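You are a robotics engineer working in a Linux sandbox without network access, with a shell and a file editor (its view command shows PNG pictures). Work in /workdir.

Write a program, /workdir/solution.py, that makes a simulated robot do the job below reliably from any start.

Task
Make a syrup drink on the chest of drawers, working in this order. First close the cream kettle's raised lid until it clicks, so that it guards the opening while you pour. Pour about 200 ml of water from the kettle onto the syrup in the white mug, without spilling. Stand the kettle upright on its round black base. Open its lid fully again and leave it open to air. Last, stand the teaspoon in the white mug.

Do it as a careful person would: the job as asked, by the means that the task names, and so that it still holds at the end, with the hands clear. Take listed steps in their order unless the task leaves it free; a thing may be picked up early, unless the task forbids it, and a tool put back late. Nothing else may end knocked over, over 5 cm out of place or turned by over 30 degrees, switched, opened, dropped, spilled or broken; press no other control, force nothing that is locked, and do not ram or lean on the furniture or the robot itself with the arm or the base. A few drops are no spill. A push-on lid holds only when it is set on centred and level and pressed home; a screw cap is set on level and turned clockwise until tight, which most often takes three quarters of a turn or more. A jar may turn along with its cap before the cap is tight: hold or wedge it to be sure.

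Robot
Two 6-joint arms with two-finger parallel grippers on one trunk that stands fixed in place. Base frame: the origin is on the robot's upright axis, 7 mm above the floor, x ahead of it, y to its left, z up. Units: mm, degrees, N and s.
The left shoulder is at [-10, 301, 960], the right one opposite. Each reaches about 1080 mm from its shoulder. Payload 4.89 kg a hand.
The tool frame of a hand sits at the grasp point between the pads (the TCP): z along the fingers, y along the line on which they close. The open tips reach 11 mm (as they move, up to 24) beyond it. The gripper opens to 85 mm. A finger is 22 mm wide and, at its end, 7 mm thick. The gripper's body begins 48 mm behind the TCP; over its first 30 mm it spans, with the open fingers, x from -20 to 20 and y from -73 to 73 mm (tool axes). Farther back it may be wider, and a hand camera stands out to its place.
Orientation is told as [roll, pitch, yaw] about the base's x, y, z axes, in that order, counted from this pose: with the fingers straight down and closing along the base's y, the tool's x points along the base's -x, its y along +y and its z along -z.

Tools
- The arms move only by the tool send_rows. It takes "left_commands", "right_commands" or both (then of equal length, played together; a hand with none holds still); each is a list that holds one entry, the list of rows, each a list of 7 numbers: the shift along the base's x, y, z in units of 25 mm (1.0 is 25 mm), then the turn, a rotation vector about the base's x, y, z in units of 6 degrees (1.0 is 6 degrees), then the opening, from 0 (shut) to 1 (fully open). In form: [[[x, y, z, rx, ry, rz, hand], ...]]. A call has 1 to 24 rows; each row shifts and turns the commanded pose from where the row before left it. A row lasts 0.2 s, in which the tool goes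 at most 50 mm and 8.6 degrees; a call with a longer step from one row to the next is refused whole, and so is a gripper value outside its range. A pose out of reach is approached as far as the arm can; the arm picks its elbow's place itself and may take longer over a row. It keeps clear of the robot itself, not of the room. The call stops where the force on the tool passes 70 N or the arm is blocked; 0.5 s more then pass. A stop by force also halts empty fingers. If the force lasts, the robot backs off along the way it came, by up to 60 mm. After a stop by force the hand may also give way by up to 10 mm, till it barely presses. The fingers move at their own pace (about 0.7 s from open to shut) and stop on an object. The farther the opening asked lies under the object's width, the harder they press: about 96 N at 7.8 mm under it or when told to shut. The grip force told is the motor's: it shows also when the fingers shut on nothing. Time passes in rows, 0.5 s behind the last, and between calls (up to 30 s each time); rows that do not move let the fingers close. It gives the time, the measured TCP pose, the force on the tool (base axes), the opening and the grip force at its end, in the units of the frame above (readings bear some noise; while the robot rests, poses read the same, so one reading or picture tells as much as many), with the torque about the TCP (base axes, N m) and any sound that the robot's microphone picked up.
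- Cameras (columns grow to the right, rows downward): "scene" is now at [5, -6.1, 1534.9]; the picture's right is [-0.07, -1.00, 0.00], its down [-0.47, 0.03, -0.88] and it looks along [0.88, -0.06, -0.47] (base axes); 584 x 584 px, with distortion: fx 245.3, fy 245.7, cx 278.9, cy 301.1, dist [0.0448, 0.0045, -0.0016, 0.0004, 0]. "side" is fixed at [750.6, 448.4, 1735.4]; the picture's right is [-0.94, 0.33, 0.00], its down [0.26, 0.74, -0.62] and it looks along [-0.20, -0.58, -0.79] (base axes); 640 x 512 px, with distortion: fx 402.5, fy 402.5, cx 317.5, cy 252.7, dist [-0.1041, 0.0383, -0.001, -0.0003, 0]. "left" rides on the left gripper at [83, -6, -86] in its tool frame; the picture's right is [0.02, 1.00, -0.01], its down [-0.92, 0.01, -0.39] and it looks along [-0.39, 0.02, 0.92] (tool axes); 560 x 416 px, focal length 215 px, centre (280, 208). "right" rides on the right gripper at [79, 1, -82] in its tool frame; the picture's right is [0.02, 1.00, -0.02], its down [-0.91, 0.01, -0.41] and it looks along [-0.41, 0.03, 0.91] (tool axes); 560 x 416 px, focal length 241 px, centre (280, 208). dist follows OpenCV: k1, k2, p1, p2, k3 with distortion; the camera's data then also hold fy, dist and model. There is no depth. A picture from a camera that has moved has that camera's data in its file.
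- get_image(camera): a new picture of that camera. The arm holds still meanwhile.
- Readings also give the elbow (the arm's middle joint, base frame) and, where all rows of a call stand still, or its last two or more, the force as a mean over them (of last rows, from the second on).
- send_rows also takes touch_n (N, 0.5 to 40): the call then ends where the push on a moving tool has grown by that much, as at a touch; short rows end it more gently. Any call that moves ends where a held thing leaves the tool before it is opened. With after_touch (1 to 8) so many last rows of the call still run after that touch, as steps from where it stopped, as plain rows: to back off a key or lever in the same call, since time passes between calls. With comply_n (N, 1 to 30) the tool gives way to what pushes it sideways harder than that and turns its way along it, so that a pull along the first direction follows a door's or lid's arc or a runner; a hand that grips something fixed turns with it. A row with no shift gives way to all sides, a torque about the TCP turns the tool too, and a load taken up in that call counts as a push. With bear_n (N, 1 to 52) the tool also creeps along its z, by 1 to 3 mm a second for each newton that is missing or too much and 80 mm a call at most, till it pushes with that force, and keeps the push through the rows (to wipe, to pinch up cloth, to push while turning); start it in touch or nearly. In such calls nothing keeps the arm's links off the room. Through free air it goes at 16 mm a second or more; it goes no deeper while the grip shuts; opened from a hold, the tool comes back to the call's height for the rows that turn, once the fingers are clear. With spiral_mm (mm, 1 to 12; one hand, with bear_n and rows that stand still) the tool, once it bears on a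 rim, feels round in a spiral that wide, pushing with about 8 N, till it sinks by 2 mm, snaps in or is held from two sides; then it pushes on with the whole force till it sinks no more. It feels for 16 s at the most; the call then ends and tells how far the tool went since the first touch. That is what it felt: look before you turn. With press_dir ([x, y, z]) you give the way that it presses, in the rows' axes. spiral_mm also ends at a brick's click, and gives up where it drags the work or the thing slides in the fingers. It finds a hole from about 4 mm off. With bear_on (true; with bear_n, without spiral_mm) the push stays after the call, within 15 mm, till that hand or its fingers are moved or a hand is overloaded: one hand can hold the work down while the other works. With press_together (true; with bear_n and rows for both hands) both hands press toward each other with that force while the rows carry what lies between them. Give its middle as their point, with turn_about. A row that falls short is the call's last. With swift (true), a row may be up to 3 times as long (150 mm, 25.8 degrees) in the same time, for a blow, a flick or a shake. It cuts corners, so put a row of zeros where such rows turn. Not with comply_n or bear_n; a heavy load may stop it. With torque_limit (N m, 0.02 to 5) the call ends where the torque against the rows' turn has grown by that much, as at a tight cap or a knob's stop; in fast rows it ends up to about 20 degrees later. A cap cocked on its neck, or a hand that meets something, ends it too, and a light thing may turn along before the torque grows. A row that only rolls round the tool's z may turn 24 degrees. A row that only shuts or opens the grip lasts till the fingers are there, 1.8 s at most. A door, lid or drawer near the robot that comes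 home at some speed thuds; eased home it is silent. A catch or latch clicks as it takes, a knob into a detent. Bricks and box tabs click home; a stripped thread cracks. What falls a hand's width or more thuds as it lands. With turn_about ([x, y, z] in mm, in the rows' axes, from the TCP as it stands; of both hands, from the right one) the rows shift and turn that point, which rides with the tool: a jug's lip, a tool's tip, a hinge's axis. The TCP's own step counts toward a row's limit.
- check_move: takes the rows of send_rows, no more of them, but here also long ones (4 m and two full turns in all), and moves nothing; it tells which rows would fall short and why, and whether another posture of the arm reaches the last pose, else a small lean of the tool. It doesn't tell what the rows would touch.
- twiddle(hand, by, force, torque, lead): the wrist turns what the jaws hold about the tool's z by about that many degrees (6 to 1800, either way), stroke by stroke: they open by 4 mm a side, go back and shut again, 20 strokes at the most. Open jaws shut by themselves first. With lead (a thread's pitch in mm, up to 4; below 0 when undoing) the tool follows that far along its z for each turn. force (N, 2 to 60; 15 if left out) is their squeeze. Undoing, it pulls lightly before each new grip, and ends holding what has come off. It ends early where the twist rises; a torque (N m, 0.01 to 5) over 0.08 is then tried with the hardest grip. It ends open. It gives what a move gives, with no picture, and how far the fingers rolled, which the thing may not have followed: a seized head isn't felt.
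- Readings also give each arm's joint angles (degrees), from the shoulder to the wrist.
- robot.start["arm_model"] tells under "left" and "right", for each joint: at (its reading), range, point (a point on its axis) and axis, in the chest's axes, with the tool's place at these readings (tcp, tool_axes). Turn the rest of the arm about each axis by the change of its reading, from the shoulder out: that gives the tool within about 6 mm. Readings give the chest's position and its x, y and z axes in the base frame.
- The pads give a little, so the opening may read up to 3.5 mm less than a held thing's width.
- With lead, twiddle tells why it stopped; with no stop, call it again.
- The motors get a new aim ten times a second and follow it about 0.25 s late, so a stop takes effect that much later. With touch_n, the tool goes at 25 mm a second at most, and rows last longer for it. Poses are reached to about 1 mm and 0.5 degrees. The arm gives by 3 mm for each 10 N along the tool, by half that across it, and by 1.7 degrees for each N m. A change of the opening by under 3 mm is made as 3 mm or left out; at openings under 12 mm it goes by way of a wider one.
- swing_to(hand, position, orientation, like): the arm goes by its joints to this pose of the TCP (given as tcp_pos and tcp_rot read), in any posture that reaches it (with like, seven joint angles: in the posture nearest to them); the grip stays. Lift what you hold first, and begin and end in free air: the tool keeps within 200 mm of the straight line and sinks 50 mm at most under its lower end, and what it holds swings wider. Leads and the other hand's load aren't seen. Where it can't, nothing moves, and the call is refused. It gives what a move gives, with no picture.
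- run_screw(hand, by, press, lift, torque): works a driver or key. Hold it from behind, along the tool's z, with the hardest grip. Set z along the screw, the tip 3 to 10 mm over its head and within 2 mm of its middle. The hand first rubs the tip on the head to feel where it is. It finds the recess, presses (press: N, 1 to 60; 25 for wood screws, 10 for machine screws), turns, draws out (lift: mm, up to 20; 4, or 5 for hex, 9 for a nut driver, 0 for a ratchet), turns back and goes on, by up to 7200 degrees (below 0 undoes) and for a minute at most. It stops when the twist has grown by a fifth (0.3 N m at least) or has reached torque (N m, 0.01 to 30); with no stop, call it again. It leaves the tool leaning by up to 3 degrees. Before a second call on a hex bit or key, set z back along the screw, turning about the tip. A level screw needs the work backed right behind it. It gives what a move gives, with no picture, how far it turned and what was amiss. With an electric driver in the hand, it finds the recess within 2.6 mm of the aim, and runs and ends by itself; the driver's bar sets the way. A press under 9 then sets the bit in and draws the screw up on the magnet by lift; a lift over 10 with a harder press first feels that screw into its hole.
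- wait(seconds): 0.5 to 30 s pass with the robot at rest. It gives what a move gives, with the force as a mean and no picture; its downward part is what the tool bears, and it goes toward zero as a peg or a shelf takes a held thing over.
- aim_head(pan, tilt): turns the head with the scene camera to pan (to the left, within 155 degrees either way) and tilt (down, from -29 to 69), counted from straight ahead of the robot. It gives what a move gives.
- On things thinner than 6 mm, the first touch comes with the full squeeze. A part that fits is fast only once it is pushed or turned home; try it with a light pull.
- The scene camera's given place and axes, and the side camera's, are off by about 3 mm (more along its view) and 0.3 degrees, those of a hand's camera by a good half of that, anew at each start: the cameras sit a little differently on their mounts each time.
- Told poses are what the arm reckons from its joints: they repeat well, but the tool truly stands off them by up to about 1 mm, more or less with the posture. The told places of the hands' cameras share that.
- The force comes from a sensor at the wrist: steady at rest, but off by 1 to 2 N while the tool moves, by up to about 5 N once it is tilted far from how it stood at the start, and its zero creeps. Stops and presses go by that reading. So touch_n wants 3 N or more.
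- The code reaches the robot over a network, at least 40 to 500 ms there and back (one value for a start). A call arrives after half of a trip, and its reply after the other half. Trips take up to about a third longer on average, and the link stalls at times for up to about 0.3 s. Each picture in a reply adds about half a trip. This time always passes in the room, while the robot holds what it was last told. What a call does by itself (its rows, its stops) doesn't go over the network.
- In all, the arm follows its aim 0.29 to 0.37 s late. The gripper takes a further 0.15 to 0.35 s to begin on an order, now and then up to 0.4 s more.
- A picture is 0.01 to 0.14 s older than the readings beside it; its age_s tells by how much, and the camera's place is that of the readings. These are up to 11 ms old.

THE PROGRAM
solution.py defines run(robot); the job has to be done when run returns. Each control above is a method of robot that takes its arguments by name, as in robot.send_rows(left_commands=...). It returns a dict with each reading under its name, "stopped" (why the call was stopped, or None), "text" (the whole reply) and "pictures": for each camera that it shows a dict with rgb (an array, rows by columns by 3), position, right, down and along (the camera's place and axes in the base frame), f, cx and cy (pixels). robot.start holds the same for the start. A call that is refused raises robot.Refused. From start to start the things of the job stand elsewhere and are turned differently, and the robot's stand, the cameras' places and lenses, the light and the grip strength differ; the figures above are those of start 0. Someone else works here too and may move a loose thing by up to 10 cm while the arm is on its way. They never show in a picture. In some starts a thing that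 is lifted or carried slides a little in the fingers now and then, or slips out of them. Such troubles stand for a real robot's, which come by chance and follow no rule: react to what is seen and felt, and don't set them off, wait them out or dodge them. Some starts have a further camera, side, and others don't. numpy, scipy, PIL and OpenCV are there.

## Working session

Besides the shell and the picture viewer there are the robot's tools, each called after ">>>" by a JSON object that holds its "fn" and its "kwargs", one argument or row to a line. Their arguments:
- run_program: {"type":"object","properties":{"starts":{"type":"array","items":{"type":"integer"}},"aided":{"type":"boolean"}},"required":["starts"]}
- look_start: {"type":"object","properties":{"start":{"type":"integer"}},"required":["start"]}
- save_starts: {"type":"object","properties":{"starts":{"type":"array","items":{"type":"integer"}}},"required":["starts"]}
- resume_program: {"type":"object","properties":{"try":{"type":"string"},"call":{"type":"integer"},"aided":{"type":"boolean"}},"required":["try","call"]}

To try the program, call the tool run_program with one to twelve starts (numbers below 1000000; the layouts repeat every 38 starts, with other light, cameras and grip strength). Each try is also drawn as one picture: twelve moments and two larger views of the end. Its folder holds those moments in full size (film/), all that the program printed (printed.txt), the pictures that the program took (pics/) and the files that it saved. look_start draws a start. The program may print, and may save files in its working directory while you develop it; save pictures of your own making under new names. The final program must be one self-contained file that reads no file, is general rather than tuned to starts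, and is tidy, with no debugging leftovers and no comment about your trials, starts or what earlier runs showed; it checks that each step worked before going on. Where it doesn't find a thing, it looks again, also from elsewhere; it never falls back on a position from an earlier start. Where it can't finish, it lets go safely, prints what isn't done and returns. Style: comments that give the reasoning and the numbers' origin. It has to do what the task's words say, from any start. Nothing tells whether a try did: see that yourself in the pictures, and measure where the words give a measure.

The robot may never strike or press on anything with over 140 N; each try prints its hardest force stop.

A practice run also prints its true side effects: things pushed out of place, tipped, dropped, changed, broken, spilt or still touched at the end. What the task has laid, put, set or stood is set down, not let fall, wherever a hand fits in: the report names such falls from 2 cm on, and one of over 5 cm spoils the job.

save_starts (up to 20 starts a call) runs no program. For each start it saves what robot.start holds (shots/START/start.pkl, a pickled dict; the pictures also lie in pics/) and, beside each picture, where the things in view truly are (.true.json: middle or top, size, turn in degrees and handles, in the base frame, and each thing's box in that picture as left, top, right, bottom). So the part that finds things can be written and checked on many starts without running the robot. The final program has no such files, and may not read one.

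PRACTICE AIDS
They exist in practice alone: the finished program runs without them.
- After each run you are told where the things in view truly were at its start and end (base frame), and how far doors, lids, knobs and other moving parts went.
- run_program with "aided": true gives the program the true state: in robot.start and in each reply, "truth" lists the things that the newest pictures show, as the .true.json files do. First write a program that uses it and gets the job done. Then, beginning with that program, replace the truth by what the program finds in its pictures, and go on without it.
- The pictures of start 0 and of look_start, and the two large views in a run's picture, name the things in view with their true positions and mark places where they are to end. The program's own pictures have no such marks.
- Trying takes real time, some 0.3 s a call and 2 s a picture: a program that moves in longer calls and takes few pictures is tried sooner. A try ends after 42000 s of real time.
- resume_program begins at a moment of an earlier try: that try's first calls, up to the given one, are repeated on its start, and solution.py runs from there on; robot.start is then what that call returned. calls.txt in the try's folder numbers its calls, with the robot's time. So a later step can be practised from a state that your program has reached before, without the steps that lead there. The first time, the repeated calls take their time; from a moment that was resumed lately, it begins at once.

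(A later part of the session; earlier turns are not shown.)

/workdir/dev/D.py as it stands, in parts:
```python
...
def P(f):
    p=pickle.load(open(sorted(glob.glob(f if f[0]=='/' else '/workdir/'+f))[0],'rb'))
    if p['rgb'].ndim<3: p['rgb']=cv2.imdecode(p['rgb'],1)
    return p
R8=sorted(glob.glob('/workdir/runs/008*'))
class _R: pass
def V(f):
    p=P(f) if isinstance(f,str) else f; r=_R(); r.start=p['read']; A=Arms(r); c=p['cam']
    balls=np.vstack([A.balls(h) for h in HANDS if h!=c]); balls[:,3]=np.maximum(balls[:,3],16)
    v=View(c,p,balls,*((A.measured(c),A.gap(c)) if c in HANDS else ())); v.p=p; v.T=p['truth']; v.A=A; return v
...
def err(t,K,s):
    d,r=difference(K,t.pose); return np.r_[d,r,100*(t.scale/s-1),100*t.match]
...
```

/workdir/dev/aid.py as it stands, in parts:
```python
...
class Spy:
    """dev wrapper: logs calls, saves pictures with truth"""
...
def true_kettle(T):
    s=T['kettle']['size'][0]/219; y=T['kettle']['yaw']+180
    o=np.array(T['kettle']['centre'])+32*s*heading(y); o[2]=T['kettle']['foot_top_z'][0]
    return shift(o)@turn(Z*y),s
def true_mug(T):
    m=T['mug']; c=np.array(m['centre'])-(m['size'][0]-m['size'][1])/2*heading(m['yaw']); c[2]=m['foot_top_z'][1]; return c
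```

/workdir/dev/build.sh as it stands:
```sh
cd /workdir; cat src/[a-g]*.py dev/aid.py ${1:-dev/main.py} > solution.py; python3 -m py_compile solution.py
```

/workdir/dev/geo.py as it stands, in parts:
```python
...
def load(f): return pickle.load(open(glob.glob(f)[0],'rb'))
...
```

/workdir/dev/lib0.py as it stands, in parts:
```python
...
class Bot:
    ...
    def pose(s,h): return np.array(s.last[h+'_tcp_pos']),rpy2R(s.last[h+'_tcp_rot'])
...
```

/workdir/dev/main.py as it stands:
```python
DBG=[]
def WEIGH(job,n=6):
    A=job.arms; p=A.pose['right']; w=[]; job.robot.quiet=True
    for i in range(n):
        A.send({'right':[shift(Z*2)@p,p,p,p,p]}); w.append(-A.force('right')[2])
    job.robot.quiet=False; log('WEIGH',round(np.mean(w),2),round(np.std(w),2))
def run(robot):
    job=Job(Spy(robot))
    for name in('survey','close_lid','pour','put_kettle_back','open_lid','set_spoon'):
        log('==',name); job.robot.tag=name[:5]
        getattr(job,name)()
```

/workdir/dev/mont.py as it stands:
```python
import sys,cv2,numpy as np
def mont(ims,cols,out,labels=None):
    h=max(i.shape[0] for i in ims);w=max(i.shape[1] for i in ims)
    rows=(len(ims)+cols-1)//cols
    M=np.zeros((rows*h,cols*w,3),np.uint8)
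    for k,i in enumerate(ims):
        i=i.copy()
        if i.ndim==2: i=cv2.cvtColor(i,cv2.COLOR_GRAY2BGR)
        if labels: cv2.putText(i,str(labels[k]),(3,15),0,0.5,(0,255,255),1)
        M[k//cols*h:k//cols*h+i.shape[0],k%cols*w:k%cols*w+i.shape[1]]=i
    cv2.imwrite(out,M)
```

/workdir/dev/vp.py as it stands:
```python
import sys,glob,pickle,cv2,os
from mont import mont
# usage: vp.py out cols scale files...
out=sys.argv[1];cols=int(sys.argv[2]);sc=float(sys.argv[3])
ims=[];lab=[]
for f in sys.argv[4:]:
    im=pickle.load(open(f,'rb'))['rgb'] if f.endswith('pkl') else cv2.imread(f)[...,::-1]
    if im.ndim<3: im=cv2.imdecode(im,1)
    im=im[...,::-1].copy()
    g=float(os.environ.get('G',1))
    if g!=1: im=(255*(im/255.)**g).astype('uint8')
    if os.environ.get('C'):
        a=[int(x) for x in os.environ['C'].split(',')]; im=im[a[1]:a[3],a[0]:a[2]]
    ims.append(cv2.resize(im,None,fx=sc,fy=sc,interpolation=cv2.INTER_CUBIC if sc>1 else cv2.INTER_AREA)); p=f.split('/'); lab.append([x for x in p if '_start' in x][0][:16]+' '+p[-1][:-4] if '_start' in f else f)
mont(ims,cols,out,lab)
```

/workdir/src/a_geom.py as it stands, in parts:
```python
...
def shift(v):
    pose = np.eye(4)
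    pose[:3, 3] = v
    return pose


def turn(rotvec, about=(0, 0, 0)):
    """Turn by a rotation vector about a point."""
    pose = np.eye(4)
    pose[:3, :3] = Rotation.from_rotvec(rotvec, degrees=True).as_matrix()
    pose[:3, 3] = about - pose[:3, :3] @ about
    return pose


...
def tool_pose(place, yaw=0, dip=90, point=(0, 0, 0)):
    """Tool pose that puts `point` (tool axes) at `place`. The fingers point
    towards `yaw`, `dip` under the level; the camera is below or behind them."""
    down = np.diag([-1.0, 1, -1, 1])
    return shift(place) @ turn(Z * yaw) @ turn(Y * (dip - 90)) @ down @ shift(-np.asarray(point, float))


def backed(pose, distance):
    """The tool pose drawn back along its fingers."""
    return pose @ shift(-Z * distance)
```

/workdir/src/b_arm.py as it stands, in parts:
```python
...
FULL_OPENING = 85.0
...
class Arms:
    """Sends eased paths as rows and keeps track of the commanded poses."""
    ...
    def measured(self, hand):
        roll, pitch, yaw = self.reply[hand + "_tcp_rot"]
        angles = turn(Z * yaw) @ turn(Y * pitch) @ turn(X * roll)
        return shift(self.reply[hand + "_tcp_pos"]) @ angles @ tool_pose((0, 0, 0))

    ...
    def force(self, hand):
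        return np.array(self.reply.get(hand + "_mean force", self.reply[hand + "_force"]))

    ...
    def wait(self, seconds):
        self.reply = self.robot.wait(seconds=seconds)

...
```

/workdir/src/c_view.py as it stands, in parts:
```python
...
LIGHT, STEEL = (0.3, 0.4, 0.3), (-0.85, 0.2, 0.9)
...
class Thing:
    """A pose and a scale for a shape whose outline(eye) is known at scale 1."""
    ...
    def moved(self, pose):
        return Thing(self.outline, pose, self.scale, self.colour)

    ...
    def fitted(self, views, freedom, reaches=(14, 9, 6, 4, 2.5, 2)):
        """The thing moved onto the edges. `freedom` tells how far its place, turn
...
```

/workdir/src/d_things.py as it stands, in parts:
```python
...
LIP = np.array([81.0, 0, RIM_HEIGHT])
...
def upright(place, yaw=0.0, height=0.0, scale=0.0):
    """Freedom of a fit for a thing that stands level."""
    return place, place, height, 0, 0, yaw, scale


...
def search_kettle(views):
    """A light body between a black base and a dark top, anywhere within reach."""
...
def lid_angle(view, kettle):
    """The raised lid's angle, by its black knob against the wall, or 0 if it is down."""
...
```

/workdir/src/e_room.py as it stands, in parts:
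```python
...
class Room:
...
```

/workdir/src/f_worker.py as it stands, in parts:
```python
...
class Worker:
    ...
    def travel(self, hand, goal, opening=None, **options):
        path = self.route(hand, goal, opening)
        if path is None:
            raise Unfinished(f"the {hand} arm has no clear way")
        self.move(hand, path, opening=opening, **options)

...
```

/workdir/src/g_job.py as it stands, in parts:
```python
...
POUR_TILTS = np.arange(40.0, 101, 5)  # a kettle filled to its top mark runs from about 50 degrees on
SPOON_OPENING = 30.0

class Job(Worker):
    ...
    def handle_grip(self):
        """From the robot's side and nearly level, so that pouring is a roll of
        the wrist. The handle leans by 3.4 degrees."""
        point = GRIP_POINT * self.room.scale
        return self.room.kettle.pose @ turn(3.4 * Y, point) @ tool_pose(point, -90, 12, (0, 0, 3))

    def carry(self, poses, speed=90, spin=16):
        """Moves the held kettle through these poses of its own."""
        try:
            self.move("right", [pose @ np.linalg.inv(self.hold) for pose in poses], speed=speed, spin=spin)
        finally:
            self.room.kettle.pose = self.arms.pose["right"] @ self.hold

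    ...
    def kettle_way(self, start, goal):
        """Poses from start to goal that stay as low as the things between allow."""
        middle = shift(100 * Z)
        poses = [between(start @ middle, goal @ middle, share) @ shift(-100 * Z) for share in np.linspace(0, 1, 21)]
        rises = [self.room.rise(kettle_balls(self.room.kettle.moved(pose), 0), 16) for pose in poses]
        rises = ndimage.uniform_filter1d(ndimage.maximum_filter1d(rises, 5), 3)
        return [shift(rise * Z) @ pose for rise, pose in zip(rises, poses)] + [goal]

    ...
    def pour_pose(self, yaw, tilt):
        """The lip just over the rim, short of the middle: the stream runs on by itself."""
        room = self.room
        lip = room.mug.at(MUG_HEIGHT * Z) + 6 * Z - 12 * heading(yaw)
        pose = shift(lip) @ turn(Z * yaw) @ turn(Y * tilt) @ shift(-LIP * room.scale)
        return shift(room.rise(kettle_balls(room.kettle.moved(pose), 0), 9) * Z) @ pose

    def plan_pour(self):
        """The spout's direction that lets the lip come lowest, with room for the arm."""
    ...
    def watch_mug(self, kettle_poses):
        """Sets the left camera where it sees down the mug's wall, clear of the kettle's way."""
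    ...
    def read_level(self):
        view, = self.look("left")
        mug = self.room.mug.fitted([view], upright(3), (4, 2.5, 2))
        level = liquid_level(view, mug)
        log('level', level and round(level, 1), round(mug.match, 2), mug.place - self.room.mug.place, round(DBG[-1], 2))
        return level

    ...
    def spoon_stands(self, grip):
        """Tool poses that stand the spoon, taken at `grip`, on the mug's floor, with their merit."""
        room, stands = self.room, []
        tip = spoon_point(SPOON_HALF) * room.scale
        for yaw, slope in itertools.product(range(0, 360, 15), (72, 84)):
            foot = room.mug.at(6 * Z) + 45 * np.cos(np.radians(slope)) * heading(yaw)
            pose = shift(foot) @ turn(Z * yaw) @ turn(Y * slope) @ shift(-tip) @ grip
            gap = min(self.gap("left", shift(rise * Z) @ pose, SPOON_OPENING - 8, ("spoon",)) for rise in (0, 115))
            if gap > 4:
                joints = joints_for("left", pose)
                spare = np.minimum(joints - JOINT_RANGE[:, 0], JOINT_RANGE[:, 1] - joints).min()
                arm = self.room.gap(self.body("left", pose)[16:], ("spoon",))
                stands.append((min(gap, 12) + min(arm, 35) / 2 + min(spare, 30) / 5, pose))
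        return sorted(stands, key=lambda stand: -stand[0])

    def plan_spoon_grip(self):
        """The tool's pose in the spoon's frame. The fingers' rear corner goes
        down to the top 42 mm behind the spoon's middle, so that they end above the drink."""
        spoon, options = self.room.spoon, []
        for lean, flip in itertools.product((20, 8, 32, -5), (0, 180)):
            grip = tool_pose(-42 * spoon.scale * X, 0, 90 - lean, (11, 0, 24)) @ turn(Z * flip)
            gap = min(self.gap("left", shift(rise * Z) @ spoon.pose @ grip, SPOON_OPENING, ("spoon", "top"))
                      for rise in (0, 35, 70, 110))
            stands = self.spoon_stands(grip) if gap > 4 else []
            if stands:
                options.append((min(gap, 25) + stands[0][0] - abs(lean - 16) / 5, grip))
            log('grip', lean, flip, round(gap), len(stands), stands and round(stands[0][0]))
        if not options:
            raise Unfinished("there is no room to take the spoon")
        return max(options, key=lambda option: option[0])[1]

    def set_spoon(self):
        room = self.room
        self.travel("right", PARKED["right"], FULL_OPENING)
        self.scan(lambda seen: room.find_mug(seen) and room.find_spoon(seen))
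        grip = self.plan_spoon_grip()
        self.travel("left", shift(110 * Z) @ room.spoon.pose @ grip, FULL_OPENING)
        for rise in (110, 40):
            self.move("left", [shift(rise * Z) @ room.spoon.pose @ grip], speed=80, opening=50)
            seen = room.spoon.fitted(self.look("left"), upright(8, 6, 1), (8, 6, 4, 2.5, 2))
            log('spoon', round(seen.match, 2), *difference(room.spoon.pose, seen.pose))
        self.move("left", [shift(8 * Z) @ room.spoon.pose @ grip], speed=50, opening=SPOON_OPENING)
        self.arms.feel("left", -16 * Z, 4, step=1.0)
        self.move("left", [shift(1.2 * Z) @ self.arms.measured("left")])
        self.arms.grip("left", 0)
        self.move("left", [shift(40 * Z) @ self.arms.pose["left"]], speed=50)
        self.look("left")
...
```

```bash
cd /workdir && python3 - <<'E'
s=open('src/g_job.py').read()
s=s.replace('''        for lean, flip in itertools.product((20, 8, 32, -5), (0, 180)):
            grip = tool_pose(-42 * spoon.scale * X, 0, 90 - lean, (11, 0, 24)) @ turn(Z * flip)
''','''        for lean, cant, flip in itertools.product((20, 8, 32, -5), (0, -6, 6, -12, 12), (0, 180)):
            grip = turn(X * cant) @ tool_pose(-42 * spoon.scale * X, 0, 90 - lean, (11, 0, 24)) @ turn(Z * flip)
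''').replace("abs(lean - 16) / 5, grip))","abs(lean - 16) / 5 - abs(cant) * 0.8, grip, (lean, cant, flip, round(gap), len(stands), round(stands[0][0]))))")
s=s.replace("            log('grip', lean, flip, round(gap), len(stands), stands and round(stands[0][0]))\n","")
s=s.replace('shift(rise * Z) @ spoon.pose @ grip, SPOON_OPENING, ("spoon", "top")','backed(spoon.pose @ grip, rise), SPOON_OPENING, ("spoon", "top")')
s=s.replace("        return max(options, key=lambda option: option[0])[1]","        log('grip', max(options, key=lambda option: option[0])[2])\n        return max(options, key=lambda option: option[0])[1]").replace("SPOON_OPENING = 30.0","SPOON_OPENING = 26.0").replace("SPOON_OPENING - 8","SPOON_OPENING - 6")
open('src/g_job.py','w').write(s)
E
cat >> dev/D.py <<'E'
def true_job(n):
    import json
    T={}
    for f in glob.glob(f'/workdir/shots/{n}/pics/*.true.json'):
        for t in json.load(open(f))['things']: T[t['name']]=t
    K,s=true_kettle(T); k=Thing(kettle_outline,K,s); top=K@turn(-90*Z)@shift(np.array([36,192,-16])*s); z=top[2,3]; room=Room(k,top,651*s)
    at=lambda n:np.r_[T[n]['centre'][:2],z]
    room.others={a:at(b) for a,b in dict(flask='vacuum flask',tin='tea tin',bottle='water bottle',tumbler='tumbler').items() if b in T}
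    room.mug=Thing(mug_outline,shift(np.r_[true_mug(T)[:2],z])@turn(Z*T['mug']['yaw']),s); room.spoon=Thing(spoon_outline,shift(at('teaspoon'))@turn(Z*T['teaspoon']['yaw']),s,STEEL)
    r=_R(); r.start=P(R8[0]+'/*scene*.pkl')['read']; j=Job(r); j.room=room; j.T=T; return j
E
cat > /tmp/t3.py <<'E'
exec(open('/workdir/dev/D.py').read())
def log(*a): print(*a,end=' ')
for n in range(int(sys.argv[1]),38,2):
    t=time.time(); j=true_job(n); room=j.room; k=room.kettle; K=k.pose; room.lid=0; j.hold=np.linalg.inv(j.handle_grip())@K
    j.travel=lambda h,p,o:0; print(n,len(room.others),end=' ')
    try:
        yaw=j.plan_pour(); poses=[j.pour_pose(yaw,t) for t in POUR_TILTS]; print(round(yaw-k.yaw),[round(k.moved(p).at(LIP)[2]-true_mug(j.T)[2]) for p in poses[2:10:2]],end=' ')
        w=j.kettle_way(K,poses[0]); j.watch_mug(w[::3]+poses[::2]); room.lid=82
        g=j.plan_spoon_grip()
    except Unfinished as e: print(e,end='')
    print(round(time.time()-t))
E
export OMP_NUM_THREADS=1 OPENBLAS_NUM_THREADS=1; python3 /tmp/t3.py 0 >/tmp/o0 & python3 /tmp/t3.py 1 > /tmp/o1; wait; sort -n /tmp/o0 /tmp/o1
```

```text
0 0 30 [40, 12, 8, 6] watch 47 grip (20, 0, 180, 123, 20, 36) 5
1 0 0 [60, 32, 8, 6] watch 36 grip (20, 0, 0, 147, 24, 36) 6
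2 0 0 [58, 31, 8, 6] watch 46 grip (20, 0, 180, 205, 26, 36) 6
3 1 0 [87, 56, 32, 12] watch 37 grip (32, -6, 0, 26, 46, 36) 8
4 0 0 [59, 31, 7, 5] watch 41 there is no room to take the spoon3
5 0 0 [60, 32, 8, 6] watch 45 grip (20, 0, 0, 289, 22, 36) 5
6 0 0 [36, 15, 8, 6] watch 39 grip (20, 0, 0, 263, 25, 36) 6
7 0 40 [36, 13, 9, 7] watch 33 grip (20, 0, 0, 293, 21, 36) 6
8 0 40 [37, 13, 8, 7] watch 34 grip (20, 0, 180, 309, 22, 36) 5
9 0 30 [40, 12, 8, 6] watch 43 grip (20, 0, 180, 60, 22, 36) 6
10 0 0 [60, 32, 8, 6] watch 35 grip (20, 0, 0, 260, 23, 36) 6
11 0 0 [38, 18, 8, 6] watch 42 grip (20, 0, 0, 25, 26, 36) 5
12 0 0 [59, 32, 9, 7] watch 38 grip (20, 0, 0, 54, 20, 36) 6
13 0 0 [59, 31, 8, 6] watch 45 grip (20, 0, 0, 53, 23, 36) 5
14 0 0 [58, 31, 8, 6] watch 38 grip (20, 0, 180, 123, 29, 36) 6
15 1 0 [59, 31, 8, 6] watch 42 grip (20, 0, 0, 48, 22, 35) 4
16 1 0 [58, 31, 8, 6] watch 40 grip (8, 0, 180, 15, 20, 28) 4
17 0 0 [58, 31, 8, 6] watch 41 grip (20, 0, 180, 271, 25, 36) 6
18 0 0 [60, 32, 8, 6] watch 41 grip (20, 0, 0, 89, 25, 36) 7
19 1 30 [40, 12, 7, 5] watch 40 grip (8, -12, 0, 24, 9, 24) 4
20 0 0 [36, 12, 8, 6] watch 46 grip (20, 0, 0, 74, 27, 36) 6
21 0 -10 [36, 12, 8, 6] watch 46 grip (20, 0, 0, 164, 33, 36) 8
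22 0 30 [36, 12, 7, 6] watch 36 grip (20, 0, 0, 213, 21, 36) 7
23 0 -10 [47, 19, 8, 6] watch 46 grip (20, 0, 0, 207, 29, 36) 5
24 0 0 [59, 31, 7, 5] watch 41 grip (20, 0, 0, 237, 22, 36) 6
25 0 0 [42, 12, 8, 6] watch 36 grip (20, 0, 0, 117, 36, 36) 7
26 0 0 [60, 32, 8, 6] watch 45 grip (20, 0, 180, 175, 22, 36) 5
27 0 0 [58, 31, 8, 6] watch 41 grip (8, 6, 180, 34, 21, 27) 3
28 0 0 [60, 32, 8, 6] watch 38 grip (20, 0, 0, 87, 27, 36) 7
29 0 -10 [50, 22, 8, 6] watch 45 grip (20, 0, 0, 141, 28, 36) 7
30 0 0 [42, 12, 8, 6] watch 45 grip (20, 0, 0, 56, 32, 36) 8
31 0 0 [59, 31, 8, 6] watch 43 grip (20, 0, 0, 200, 21, 36) 6
32 0 -10 [37, 13, 9, 7] watch 46 grip (20, 0, 0, 92, 29, 36) 8
33 0 0 [59, 31, 7, 5] watch 44 grip (20, 0, 180, 77, 20, 36) 5
34 0 -10 [42, 13, 8, 6] watch 45 grip (20, 0, 0, 19, 28, 36) 5
35 1 40 [36, 12, 8, 6] watch 35 grip (20, 0, 0, 80, 21, 36) 5
36 0 0 [60, 32, 8, 6] watch 45 grip (20, 6, 180, 150, 24, 36) 4
37 0 20 [36, 12, 7, 5] watch 45 grip (20, 0, 180, 192, 19, 36) 5
```

```bash
cd /workdir && python3 - <<'E'
s=open('src/g_job.py').read()
s=s.replace('self.travel("left", shift(110 * Z) @ room.spoon.pose @ grip, FULL_OPENING)','self.travel("left", backed(room.spoon.pose @ grip, 110), 50)')
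s=s.replace('[shift(rise * Z) @ room.spoon.pose @ grip], speed=80, opening=50)','[backed(room.spoon.pose @ grip, rise)], speed=80, opening=50 if rise > 50 else SPOON_OPENING)')
open('src/g_job.py','w').write(s)
E
sh dev/build.sh
```

```text
(no output)
```

>>> {"fn": "run_program", "kwargs": {
  "starts": [2,39],
  "aided": true
}}

```text
start 2: the program crashed; ended at 199 s after 145 calls; force stops 0; side effects: none; picture: runs/009_start2/film.png
truly, at the start (base frame, mm): kettle lid middle [742.0, -316.0, 1060.0], turned to 82.0 degrees (shut 0.0, open 82.0); kettle middle [744.0, -295.0, 905.0], turned -96.0 degrees; mug middle [747.0, -41.0, 839.0], turned -76.0 degrees; kettle base middle [747.0, -264.0, 804.0], turned -96.0 degrees; teaspoon middle [825.0, 252.0, 800.0], turned -68.0 degrees
truly, at the end (base frame, mm): kettle lid middle [742.0, -318.0, 1060.0], turned to 81.9 degrees (shut 0.0, open 82.0); kettle middle [743.0, -296.0, 905.0], turned -93.0 degrees; mug middle [747.0, -41.0, 839.0], turned -76.0 degrees; kettle base middle [747.0, -264.0, 804.0], turned -96.0 degrees; teaspoon middle [813.0, 243.0, 800.0], turned -71.0 degrees; tumbler middle [705.0, 164.0, 838.0], turned -58.0 degrees; lid middle [985.0, 235.0, 898.0], turned -71.0 degrees; tea tin middle [985.0, 235.0, 848.0], turned -71.0 degrees; vacuum flask middle [910.0, -19.0, 917.0], turned -110.0 degrees; flask cup middle [910.0, -19.0, 1021.0], turned -110.0 degrees; top chest drawer middle [739.0, -74.0, 674.0], slid to 0.0 (shut 0.0, open 337.0)
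truly, parts that move: kettle lid turns from 0 (shut) to 82 (open) degrees: 82 at the start, -0 to 82 on the way, 81.9 at the end; kettle switch turns from 0 (shut) to 14 (open) degrees: 0 at the start, 0 to 0 on the way, 0 at the end; top chest drawer slides from 0 (shut) to 337 (open) mm: 0 at the start, 0 to 0 on the way, 0 at the end; desk fan vanes turns from 0 (shut) to 180 (open) degrees: 0 at the start, 0 to 0 on the way, 0 at the end
Traceback (most recent call last):
  File "solution.py", line 1302, in run
    getattr(job,name)()
    ~~~~~~~~~~~~~~~~~^^
  File "solution.py", line 1247, in set_spoon
    self.travel("left", shift(115 * Z) @ stand)
    ~~~~~~~~~~~^^^^^^^^^^^^^^^^^^^^^^^^^^^^^^^^
  File "solution.py", line 905, in travel
    self.move(hand, path, opening=opening, **options)
    ~~~~~~~~~^^^^^^^^^^^^^^^^^^^^^^^^^^^^^^^^^^^^^^^^
  File "solution.py", line 899, in move
    raise Unfinished(f"the {hand} arm was stopped: {stopped}")
<run_path>.Unfinished: the left arm was stopped: stopped in row 5 (left hand): the held thing left the tool; the commanded pose is now the measured one

start 39: the program crashed; ended at 130 s after 104 calls; force stops 0; side effects: spilled 64 ml or g; kettle is still touched; something was spilt; picture: runs/009_start39/film.png
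truly, at the start (base frame, mm): kettle lid middle [806.0, -153.0, 1097.0], turned to 82.0 degrees (shut 0.0, open 82.0); kettle middle [804.0, -130.0, 936.0], turned -87.0 degrees; mug middle [769.0, 132.0, 869.0], turned -88.0 degrees; kettle base middle [803.0, -99.0, 832.0], turned -87.0 degrees; teaspoon middle [709.0, 431.0, 828.0], turned -148.0 degrees
truly, at the end (base frame, mm): kettle lid middle [817.0, -105.0, 1064.0], turned to 2.8 degrees (shut 0.0, open 82.0); kettle middle [811.0, -120.0, 956.0], turned -88.0 degrees; mug middle [769.0, 132.0, 869.0], turned -88.0 degrees; kettle base middle [803.0, -99.0, 832.0], turned -87.0 degrees; teaspoon middle [709.0, 431.0, 828.0], turned -148.0 degrees; lid middle [959.0, -222.0, 1034.0], turned -69.0 degrees; kettle switch middle [709.0, -138.0, 883.0], turned to -0.0 degrees (shut 0.0, open 14.0); water bottle middle [959.0, -222.0, 929.0], turned -69.0 degrees; tumbler middle [682.0, 293.0, 867.0], turned -111.0 degrees; flask cup middle [983.0, 217.0, 1056.0], turned -135.0 degrees; vacuum flask middle [983.0, 217.0, 949.0], turned -135.0 degrees; lid middle [929.0, 421.0, 930.0], turned -101.0 degrees; tea tin middle [929.0, 421.0, 878.0], turned -101.0 degrees; kettle base cord middle [996.0, 13.0, 866.0]; kettle base plug middle [1067.0, 41.0, 1044.0], turned -87.0 degrees; top chest drawer middle [764.0, 95.0, 698.0], slid to 0.0 (shut 0.0, open 348.0)
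truly, parts that move: kettle lid turns from 0 (shut) to 82 (open) degrees: 82 at the start, -0 to 82 on the way, 2.8 at the end; kettle switch turns from 0 (shut) to 14 (open) degrees: 0 at the start, 0 to 0 on the way, -0 at the end; top chest drawer slides from 0 (shut) to 348 (open) mm: 0 at the start, 0 to 0 on the way, 0 at the end
Traceback (most recent call last):
  File "solution.py", line 1302, in run
    getattr(job,name)()
    ~~~~~~~~~~~~~~~~~^^
  File "solution.py", line 1191, in pour
    log('poured', (self.read_level() - syrup) * per_mm)
                   ~~~~~~~~~~~~~~~~~~^~~~~~~
TypeError: unsupported operand type(s) for -: 'NoneType' and 'float'
```

```bash
cd /workdir; cat > dev/L.sh <<'E'
# compact log
sed -e 's/, /,/g; s/; the commanded pose is now.*//; s/\.[0-9]\([],]\)/\1/1; s/\.[0-9]\([],]\)/\1/1; s/\.[0-9]\([],]\)/\1/1' | cut -c1-${W:-150}
E
grep -v '^  #' runs/009_start2/log.txt | paste -sd'|' ; echo; grep -v '^  #' runs/009_start39/log.txt| paste -sd'|'; sed -n '/close_lid/,/WEIGH/p' runs/009_start39/log.txt | sh dev/L.sh;  sed -n '/put_kettle/,$p' runs/009_start2/log.txt | sh dev/L.sh
```

```text
== survey|== close_lid|== pour|hold 0.81 [ 0.   0.1 -0.5] [-0.1  0.2 -0.2]|watch 46|level 10.1 0.93 [ 0.2  0.7 -0. ] 0.78|WEIGH 15.32 0.15|hold 0.72 [-1.5  3.5  1.4] [ 0.7 -0.2  0.6]|level 10.0 0.93 [ 0.2  0.7 -0. ] 0.76|tilt 55 0|level 9.9 0.93 [ 0.3  0.7 -0. ] 0.76|tilt 57.5 -1|level 10.0 0.9 [ 0.3  0.7 -0. ] 0.78|tilt 60.0 -1|level 9.9 0.91 [ 0.3  0.6 -0. ] 0.76|tilt 62.5 -1|level 10.0 0.9 [ 0.2  0.7 -0. ] 0.76|tilt 65.0 0|level 10.0 0.88 [ 0.3  0.7 -0. ] 0.75|tilt 67.5 0|level 9.9 0.9 [ 0.3  0.7 -0. ] 0.76|tilt 70.0 -1|level 10.2 0.9 [ 0.2  0.8 -0. ] 0.74|tilt 72.5 0|level 8.5 0.88 [ 0.2  0.7 -0. ] 0.71|tilt 75.0 -6|level None 0.88 [ 0.2  0.8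 -0. ] 0.12|tilt 77.5 0|level None 0.87 [ 0.2  0.9 -0. ] 0.11|tilt 80.0 0|level None 0.84 [ 0.2  0.8 -0. ] 0.12|tilt 82.5 0|level 54.1 0.87 [ 0.1  0.8 -0. ] 0.16|tilt 85.0 158|level 66.4 0.88 [ 0.1  0.9 -0. ] 0.17|tilt 86.0 202|level 67.1 0.91 [ 0.3  0.5 -0. ] 0.8|hold 0.74 [ 0.4 -0.8  0.9] [-0.5  0.9  0.5]|level 65.6 0.93 [ 0.3  0.4 -0. ] 0.8|poured 199.35009960172002|WEIGH 13.25 0.14|== put_kettle_back|hold 0.84 [-0.1 -0.1 -2.3] [ 0.1  0.6 -1.3]|seat 0.84 [ 2.  -0.  -0.6] [ 0.3 -0.1 -0.1]|== open_lid|== set_spoon|grip (20, 0, 180, 66, 23, 36)|spoon 0.86 [ 0.9 -1.8 -0.3] [-0. -0. -1.]|spoon 0.89 [ 1.2 -1.9 -0.3] [-0.  -0.  -1.2]

== survey|== close_lid|== pour|hold 0.63 [ -5.7 -12.3  -8.4] [-4.2  2.8 -1.5]|watch 35|level 12.6 0.92 [-0.  -0.5  0. ] 0.63|WEIGH 5.47 0.45|hold 0.7 [  4.4 -16.1   4.9] [-4.4 -2.2  3.5]|level 12.5 0.91 [-0.  -0.5  0. ] 0.62|tilt 55 0|level 12.5 0.91 [ 0.  -0.4  0. ] 0.62|tilt 57.5 0|level 12.6 0.88 [-0.1 -0.4  0. ] 0.63|tilt 60.0 0|level 12.6 0.82 [ 0.  -0.4  0. ] 0.62|tilt 62.5 0|level 12.0 0.85 [ 0.1 -0.5  0. ] 0.63|tilt 65.0 -2|level 12.5 0.8 [ 0.  -0.4  0. ] 0.62|tilt 67.5 0|level 12.2 0.82 [ 0.1 -0.5  0. ] 0.6|tilt 70.0 -1|level 12.6 0.83 [ 0.  -0.4  0. ] 0.6|tilt 72.5 0|level 12.3 0.8 [ 0.1 -0.4  0. ] 0.61|tilt 75.0 -1|level 12.2 0.86 [ 0.2 -0.5  0. ] 0.6|tilt 77.5 -1|level 12.5 0.8 [-0.  -0.5  0. ] 0.6|tilt 80.0 0|level 12.7 0.82 [ 0.1 -0.4  0. ] 0.6|tilt 82.5 1|level 42.9 0.76 [-0.1 -0.4  0. ] 0.16|tilt 85.0 123|level None 0.79 [-0.  -0.4  0. ] 0.15|tilt 86.0 0|level None 0.79 [-0.1 -0.4  0. ] 0.06|tilt 88.5 0|level None 0.82 [-0.1 -0.4  0. ] 0.1|tilt 91.0 0|level None 0.82 [-0.1 -0.4  0. ] 0.1|tilt 93.5 0|level None 0.83 [ 0.3 -0.5  0. ] 0.05|tilt 96.0 0|level None 0.83 [-0.1 -0.3  0. ] 0.04|tilt 98.5 0|level 41.9 0.76 [-0.  -0.3  0.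 ] 0.22|hold 0.4 [ 2.2 -1.6 -1.1] [-3.   4.2  1. ]|level None 0.89 [-0.3 -0.3  0. ] 0.04
== close_lid
  #17 32.0 r [750,-225,1123] F [-4.6,-7.1,3.5] [-0.3,0.22,0.35] g 51.1
  #19 33.2 r [750,-218,1126] F [-4.6,-7.2,3.5] [-0.25,0.2,0.39] g 51.1
  #23 36.0 r [797,-182,1119] F [-4.5,-7.7,3.8] [-0.29,0.23,0.44] g 51.1
  #24 38.3 r [797,-182,1118] F [-4.64,-6.81,3.58] [-0.29,-0.09,0.51] g 24.2
  #25 42.0 r [791,-90,1081] F [-1.9,-1.3,8.3] [-0.1,0.13,0.23] g 24.2
  #26 43.0 r [791,-89,1079] F [-1.2,-1.8,7.4] [-0.13,0.21,0.25] g 24.2
  #27 43.9 r [791,-88,1077] F [-1.5,-0.6,7.3] [-0.04,0.18,0.23] g 24.2
  #28 44.9 r [791,-87,1075] F [-1.7,-2.0,6.7] [-0.01,0.17,0.33] g 24.2
  #29 45.8 r [791,-86,1074] F [-1.3,-1.0,7.8] [0.29,0.24,0.36] g 24.2
  #30 46.7 r [791,-85,1072] F [-1.5,-1.2,9.6] [0.17,0.23,0.29] g 24.2
  #31 47.7 r [791,-85,1071] F [0.0,-2.2,11.0] [0.31,0.22,0.23] g 24.2 heard: click
  #32 48.8 r [791,-87,1073] F [-2.1,-2.0,1.8] [-0.25,0.15,0.3] g 24.2
  #33 50.5 r [791,-87,1073] F [-2.45,-2.91,2.51] [0.19,0.12,0.31] g 46.8
  #34 52.0 r [742,-90,1107] F [-2.1,-3.3,2.8] [0.18,0.09,0.3] g 46.8
== pour
  #35 53.2 l [689,190,1218] F [0.4,-0.4,0.3] [0.04,0.07,0.0] g 85.0
  #36 56.1 r [722,-228,987] F [-2.3,-5.0,4.5] [0.02,0.49,0.62] g 49.9
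  #40 59.2 r [805,-224,969] F [-2.9,-4.9,4.9] [0.01,0.52,0.6] g 49.9
  #41 60.8 r [805,-223,969] F [-2.98,-3.2,5.02] [-0.05,1.04,0.48] g 22.6
  #42 62.5 r [806,-224,994] F [-2.2,-5.0,-8.7] [-1.07,0.35,0.63] g 26.1
hold 0.63 [ -5.7 -12.3  -8] [-4.2  2.8 -1]
watch 35
  #46 68.8 l [751,259,1028] F [1.1,-0.5,2.8] [0.22,0.28,-0.05] g 85.0
level 12.6 0.92 [-0.  -0.5  0. ] 0.63
WEIGH 5.47 0.45
== put_kettle_back
  #98 120.5 r [731,-383,961] F [-1.25,3.42,-13.38] [-1.12,-0.4,-0.53] g 22.3
  #99 122.6 l [679,32,1194] F [-0.7,-0.1,-0.7] [0.04,-0.11,-0.01] g 85.2
hold 0.84 [-0.1 -0.1 -2] [ 0.1  0.6 -1]
  #103 124.3 r [733,-383,950] F [-1.0,3.5,-12.4] [-1.11,-0.31,-0.5] g 22.3
  #104 128.4 r [732,-383,939] F [-1.4,3.5,-11.1] [-0.96,-0.49,-0.48] g 22.3 stopped in row 17 (right hand): the force on the tool changed by as much a
  #105 130.1 r [732,-383,938] F [-1.33,3.6,-4.31] [-0.08,-0.57,-0.51] g 50.5
  #106 132.0 r [649,-374,956] F [-0.5,3.6,-2.7] [-0.05,-0.52,-0.52] g 50.5
seat 0.84 [ 2.  -0.  -0] [ 0.3 -0.1 -0]
== open_lid
  #110 135.2 r [688,-245,1073] F [-0.6,1.6,-2.0] [-0.08,-0.38,-0.21] g 50.5
  #114 137.5 r [737,-250,1039] F [-0.8,1.9,-1.6] [-0.12,-0.34,-0.24] g 50.5
  #115 139.2 r [737,-250,1039] F [-1.27,0.68,-1.75] [0.2,-0.33,-0.25] g 23.2
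  #116 143.7 l [721,-168,1078] F [-0.2,1.4,-3.0] [-0.44,-0.11,-0.13] g 0.0
  #117 145.4 l [733,-193,1030] F [0.5,11.0,2.1] [-0.56,0.1,-0.55] g 0.0
  #118 146.5 l [733,-193,1029] F [-0.5,0.7,-3.0] [-0.38,-0.13,-0.06] g 0.0 stopped in row 3 (left hand): the force on the tool changed by as much as w
  #119 147.6 l [733,-193,1024] F [-0.4,0.1,-2.5] [-0.27,-0.09,-0.05] g 0.0
  #120 151.7 r [736,-258,1051] F [-2.6,3.1,-2.6] [-0.01,-0.49,-0.29] g 23.2
  #121 153.6 l [722,-168,1079] F [-0.7,0.6,-3.8] [-0.46,-0.18,-0.06] g 0.0
  #122 158.1 l [679,31,1194] F [-0.9,0.8,-0.5] [-0.12,-0.15,0.01] g 85.2
  #123 161.8 r [728,-346,1082] F [0.1,2.6,1.1] [0.54,-0.23,-0.58] g 23.2
  #124 162.5 r [728,-346,1082] F [1.7,5.1,-0.7] [0.63,-1.01,-0.57] g 23.2 stopped in row 1 (right hand): the force on the tool changed by as much as w
  #125 164.2 r [728,-346,1082] F [-1.29,2.99,-2.94] [0.35,-0.54,-0.54] g 46.8
  #126 165.7 r [675,-375,1088] F [-0.9,3.2,-2.8] [0.32,-0.46,-0.49] g 46.8
  #127 167.2 r [676,-376,1086] F [-1.8,2.9,-2.9] [0.36,-0.49,-0.53] g 50.8
== set_spoon
  #129 172.1 r [400,-379,1280] F [-0.1,0.0,-0.1] [0.02,-0.02,-0.02] g 84.9
  #130 173.8 l [693,181,1194] F [0.1,0.1,-0.4] [0.0,-0.01,0.01] g 85.2
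  #132 175.9 l [675,-7,1194] F [-0.1,0.3,0.7] [-0.05,0.0,0.0] g 85.2
grip (20,0,180,66,23,36)
  #134 184.9 l [791,324,924] F [-0.3,-0.2,-0.7] [0.0,-0.06,0.0] g 49.9
  #135 185.8 l [791,323,924] F [-0.33,-0.03,-0.95] [-0.01,-0.06,0.0] g 49.9
spoon 0.86 [ 0.9 -1.8 -0] [-0. -0. -1.]
  #137 187.7 l [801,301,858] F [-0.7,0.4,-0.5] [-0.09,-0.11,0.0] g 26.0
spoon 0.89 [ 1.2 -1.9 -0] [-0.  -0.  -1]
  #139 189.3 l [807,289,828] F [-0.2,0.3,-0.9] [-0.09,-0.03,-0.03] g 26.0
  #140 192.7 l [807,289,818] F [0.2,0.6,0.5] [-0.12,-0.01,-0.05] g 26.0 stopped in row 14 (left hand): the force on the tool changed by as much as was
  #141 193.6 l [807,289,819] F [-0.1,0.8,-1.1] [-0.15,-0.04,-0.05] g 26.0
  #142 195.3 l [807,289,819] F [-0.13,0.66,-1.1] [-0.14,-0.03,-0.06] g 8.4
  #143 196.8 l [806,289,859] F [0.0,1.1,-2.1] [-0.23,-0.03,-0.06] g 8.4
  #145 198.9 l [816,244,884] F [0.0,1.3,-1.6] [-0.26,-0.07,-0.11] g 0.0 stopped in row 5 (left hand): the held thing left the tool
```

```bash
cd /workdir && C=80,0,400,240 python3 dev/vp.py /tmp/a.png 5 1 $(ls runs/009_start2/*left_pour.pkl | tail -14 | awk 'NR%3==2') $(ls runs/009_start39/*left_pour.pkl | tail -20 | awk 'NR%2==0')
```

```text
(no output)
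```

View /tmp/a.png

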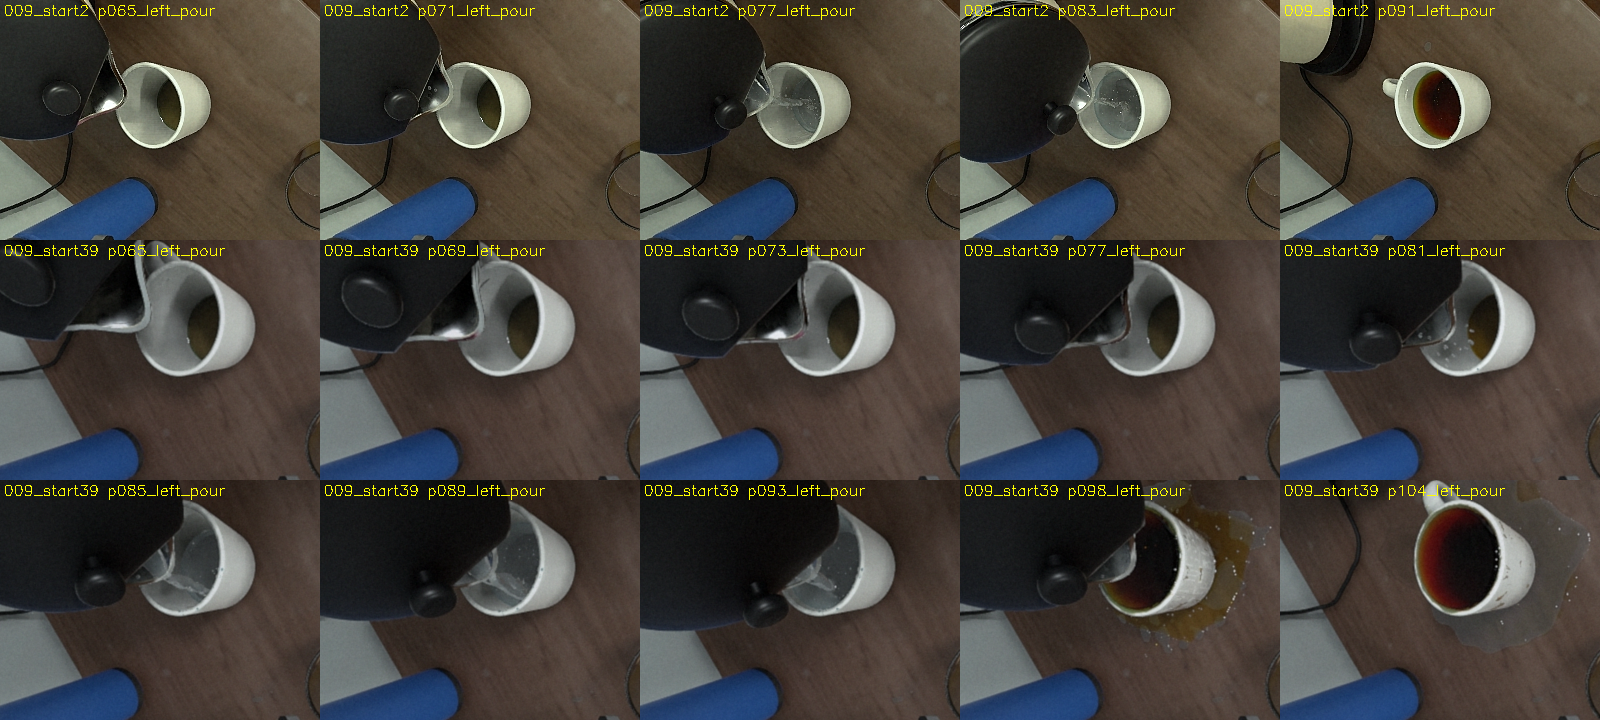

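```bash
cd /workdir && cat > /tmp/t2.py <<'E'
exec(open('/workdir/dev/D.py').read())
for d in ('runs/009_start39','runs/009_start2'):
  last=None
  for f in sorted(glob.glob(d+'/p*.pkl')):
    p=pickle.load(open(f,'rb')); T=p['truth']; r=p['read']; k=T['kettle']
    row=(k['centre'],k['yaw'],k['tilt'],T['kettle lid']['now'],r['right_finger_gap'],r['right_gripper_force'])
    R=_R(); R.start=r; y=Arms(R).measured('right')[:3,1]
    if row[:4]!=last and (p['cam']!='left' or int(f.split('/p')[1][:3])%8<2 or 'hold' in f): print(f.split('/')[2][:14],*row,'hand tilt',round(np.degrees(np.arctan2(-y[2],y[1]/abs(y[1])*np.hypot(*y[:2])))-3.4,1)); last=row[:4]
  fs=sorted(glob.glob(d+'/p*.pkl')); vs=[V(f) for f in fs[:6]]; K,s=true_kettle(vs[-1].T); k=search_kettle(vs[:3]).fitted(vs,upright(20,10,20,.04)); print(err(k,K,s),lid_angle(V(d+'/*right_close.pkl'),k))
E
python3 /tmp/t2.py; python3 dev/vp.py /tmp/a.png 4 .75 runs/009_start39/*right_pour.pkl runs/009_start2/*right_pour.pkl $(ls runs/009_start2/*set_s.pkl | tail -3)
```

```text
p005_right_sur [804.0, -130.0, 936.0] -87.0 0 82.0 85.0 0.0 hand tilt -3.4
p038_right_pou [804.0, -131.0, 936.0] -87.0 0 2.8 49.9 0.0 hand tilt 0.1
p044_right_pou [805.0, -138.0, 949.0] -87.0 7 2.8 26.1 24.6 hand tilt 0.3
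p056_right_pou [778.0, -24.0, 986.0] -85.0 46 2.8 27.7 25.0 hand tilt 34.9
p057_scene_pou [779.0, -24.0, 986.0] -85.0 46 2.8 27.7 25.0 hand tilt 34.9
p065_left_pour [780.0, 8.0, 989.0] -87.0 54 2.8 23.0 24.9 hand tilt 54.1
p073_left_pour [780.0, 20.0, 994.0] -88.0 63 2.8 23.0 25.0 hand tilt 63.8
p081_left_pour [778.0, 34.0, 1013.0] -87.0 73 2.8 23.0 24.1 hand tilt 73.8
p089_left_pour [777.0, 45.0, 1027.0] -92.0 82 2.8 23.0 25.0 hand tilt 82.5
p100_right_pou [777.0, 37.0, 1019.0] -90.0 77 2.8 23.0 24.7 hand tilt 78.1
p104_left_pour [811.0, -120.0, 956.0] -88.0 8 2.8 23.0 25.1 hand tilt -7.7
[-0.3 -2.  -1.9  0.   0.   0.3  0.4 92.3] 78.0
p005_right_sur [744.0, -295.0, 905.0] -96.0 0 82.0 85.2 0.0 hand tilt -3.4
p036_right_pou [743.0, -295.0, 905.0] -96.0 0 -0.0 49.9 0.1 hand tilt 0.0
p041_left_pour [744.0, -295.0, 929.0] -96.0 0 -0.0 22.3 55.7 hand tilt 0.4
p054_right_pou [725.0, -181.0, 960.0] -95.0 40 -0.0 22.3 55.5 hand tilt 39.1
p055_scene_pou [726.0, -181.0, 959.0] -96.0 40 -0.0 22.3 55.5 hand tilt 39.1
p057_left_pour [729.0, -179.0, 966.0] -96.0 55 -0.0 22.3 55.6 hand tilt 54.8
p065_left_pour [730.0, -171.0, 961.0] -97.0 66 -0.0 22.3 55.3 hand tilt 65.2
p073_left_pour [731.0, -159.0, 974.0] -98.0 76 -0.0 22.3 55.7 hand tilt 75.2
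p081_left_pour [732.0, -143.0, 994.0] -103.0 85 -0.0 22.3 55.7 hand tilt 85.1
p087_right_pou [729.0, -164.0, 966.0] -97.0 72 -0.0 22.3 55.6 hand tilt 71.7
p101_right_put [744.0, -295.0, 927.0] -97.0 1 -0.0 22.3 55.4 hand tilt -0.0
p102_scene_put [744.0, -295.0, 926.0] -97.0 1 -0.0 22.3 55.4 hand tilt -0.0
p108_right_put [744.0, -295.0, 905.0] -95.0 0 -0.0 50.5 0.1 hand tilt -0.2
p128_right_ope [743.0, -296.0, 905.0] -93.0 0 81.9 50.8 0.1 hand tilt -85.7
[-1.4 -0.1  2.   0.   0.   0.6 -0.5 92. ] 79.5
```

View /tmp/a.png

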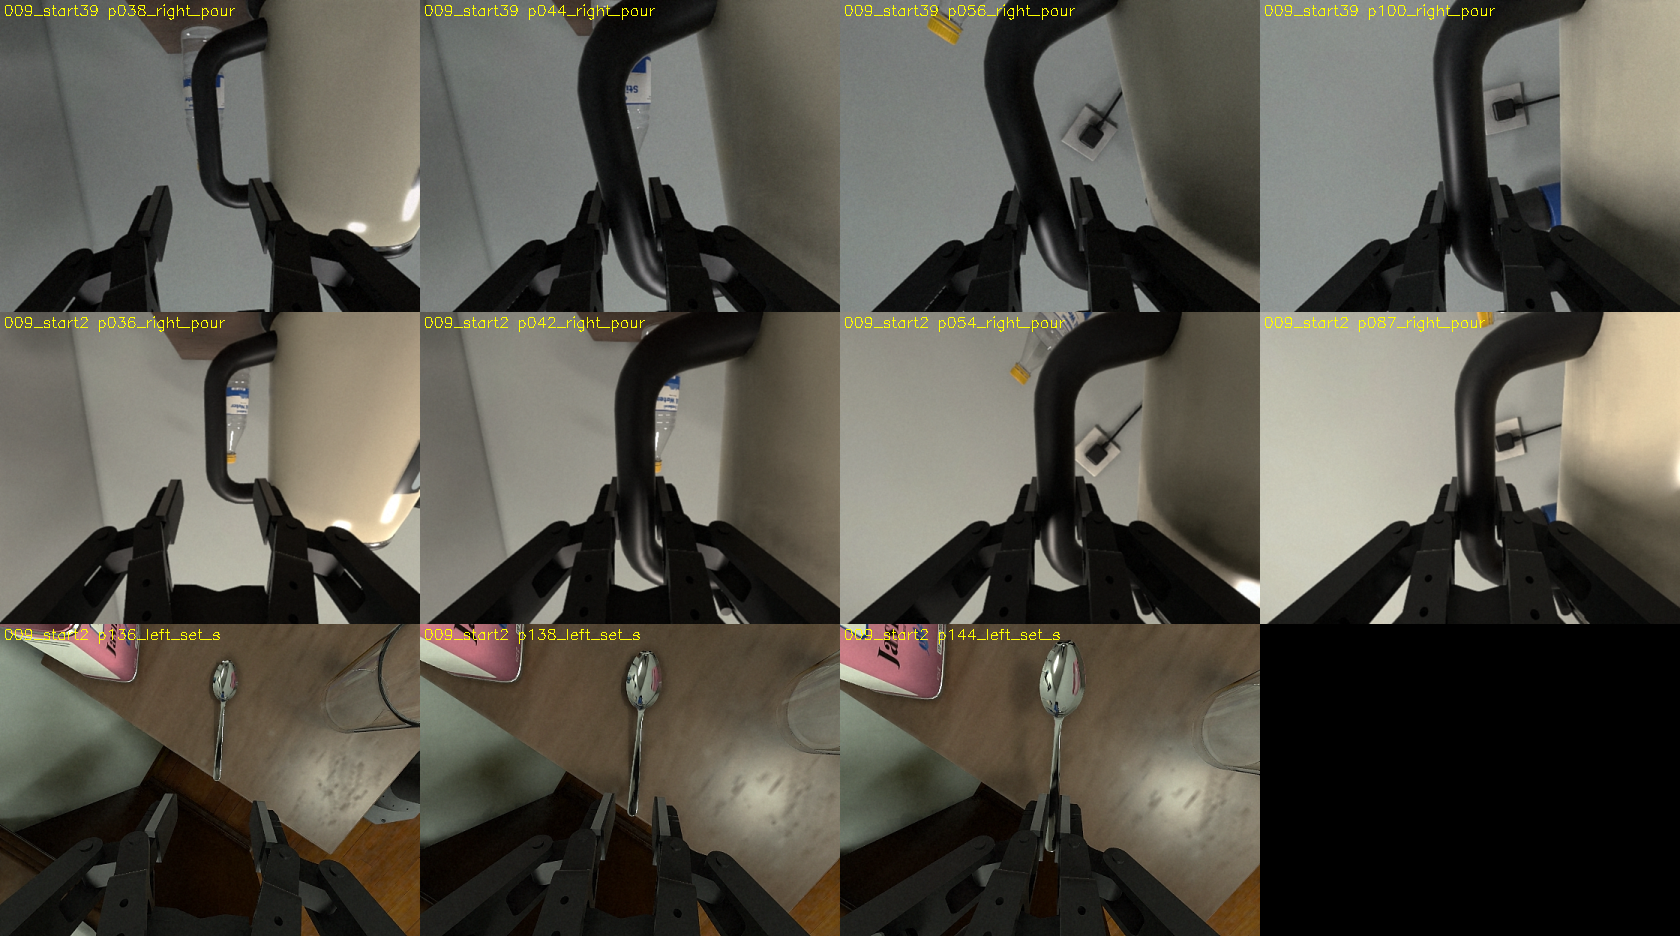

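```bash
cd /workdir && sed -n '64,72p' runs/009_start2/calls.txt | cut -c1-100; grep -n -B3 'tilt 70' runs/009_start2/log.txt | cut -c1-80; python3 - <<'E'
exec(open('/workdir/dev/D.py').read())
j=true_job(2); r=j.room
open('/workdir/dev/e7.py','w').write(f'''
DBG=[]
def run(robot):
    j=Job(Spy(robot)); A=j.arms; s={r.scale}
    k=Thing(kettle_outline,np.array({r.kettle.pose.tolist()}),s); j.room=room=Room(k,np.array({r.top.tolist()}),640); room.lid=0
    room.mug=Thing(mug_outline,np.array({r.mug.pose.tolist()}),s); j.hold=np.linalg.inv(j.handle_grip())@k.pose; A.opening['right']=0; yaw=k.yaw
    j.robot.quiet=True
    def dwell(n):
        o=[round(-100*A.force('right')[2])]; t=A.reply['t']
        for i in range(n): A.wait(.5); o.append(round(-100*A.force('right')[2]))
        log('t',t,A.reply['t'],o[0],np.array(o)-o[1])
    for tilt in (72,75,78,81,84):
        j.carry([j.pour_pose(yaw,tilt)],spin=5); log('tilt',tilt); dwell(4 if tilt<74 else 12); j.read_level()
    j.carry([j.pour_pose(yaw,79)],spin=12); dwell(3); j.read_level()
    j.carry([j.pour_pose(yaw,84)],spin=5); dwell(5); j.read_level()
''')
E
sh dev/build.sh dev/e7.py
```

```text
64 84.4 s send_rows
65 84.5 s get_image
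66 86.0 s send_rows
67 86.1 s get_image
68 87.6 s send_rows
69 87.7 s get_image
70 89.4 s send_rows
71 89.5 s get_image
72 91.9 s send_rows
52-tilt 67.5 0
53-  #68 87.6 r [726.3, -162.6, 1060.5] F [-1.2, 4.5, -15.7] [0.16, -0.56, -0.59
54-level 9.9 0.9 [ 0.3  0.7 -0. ] 0.76
55:tilt 70.0 -1
```

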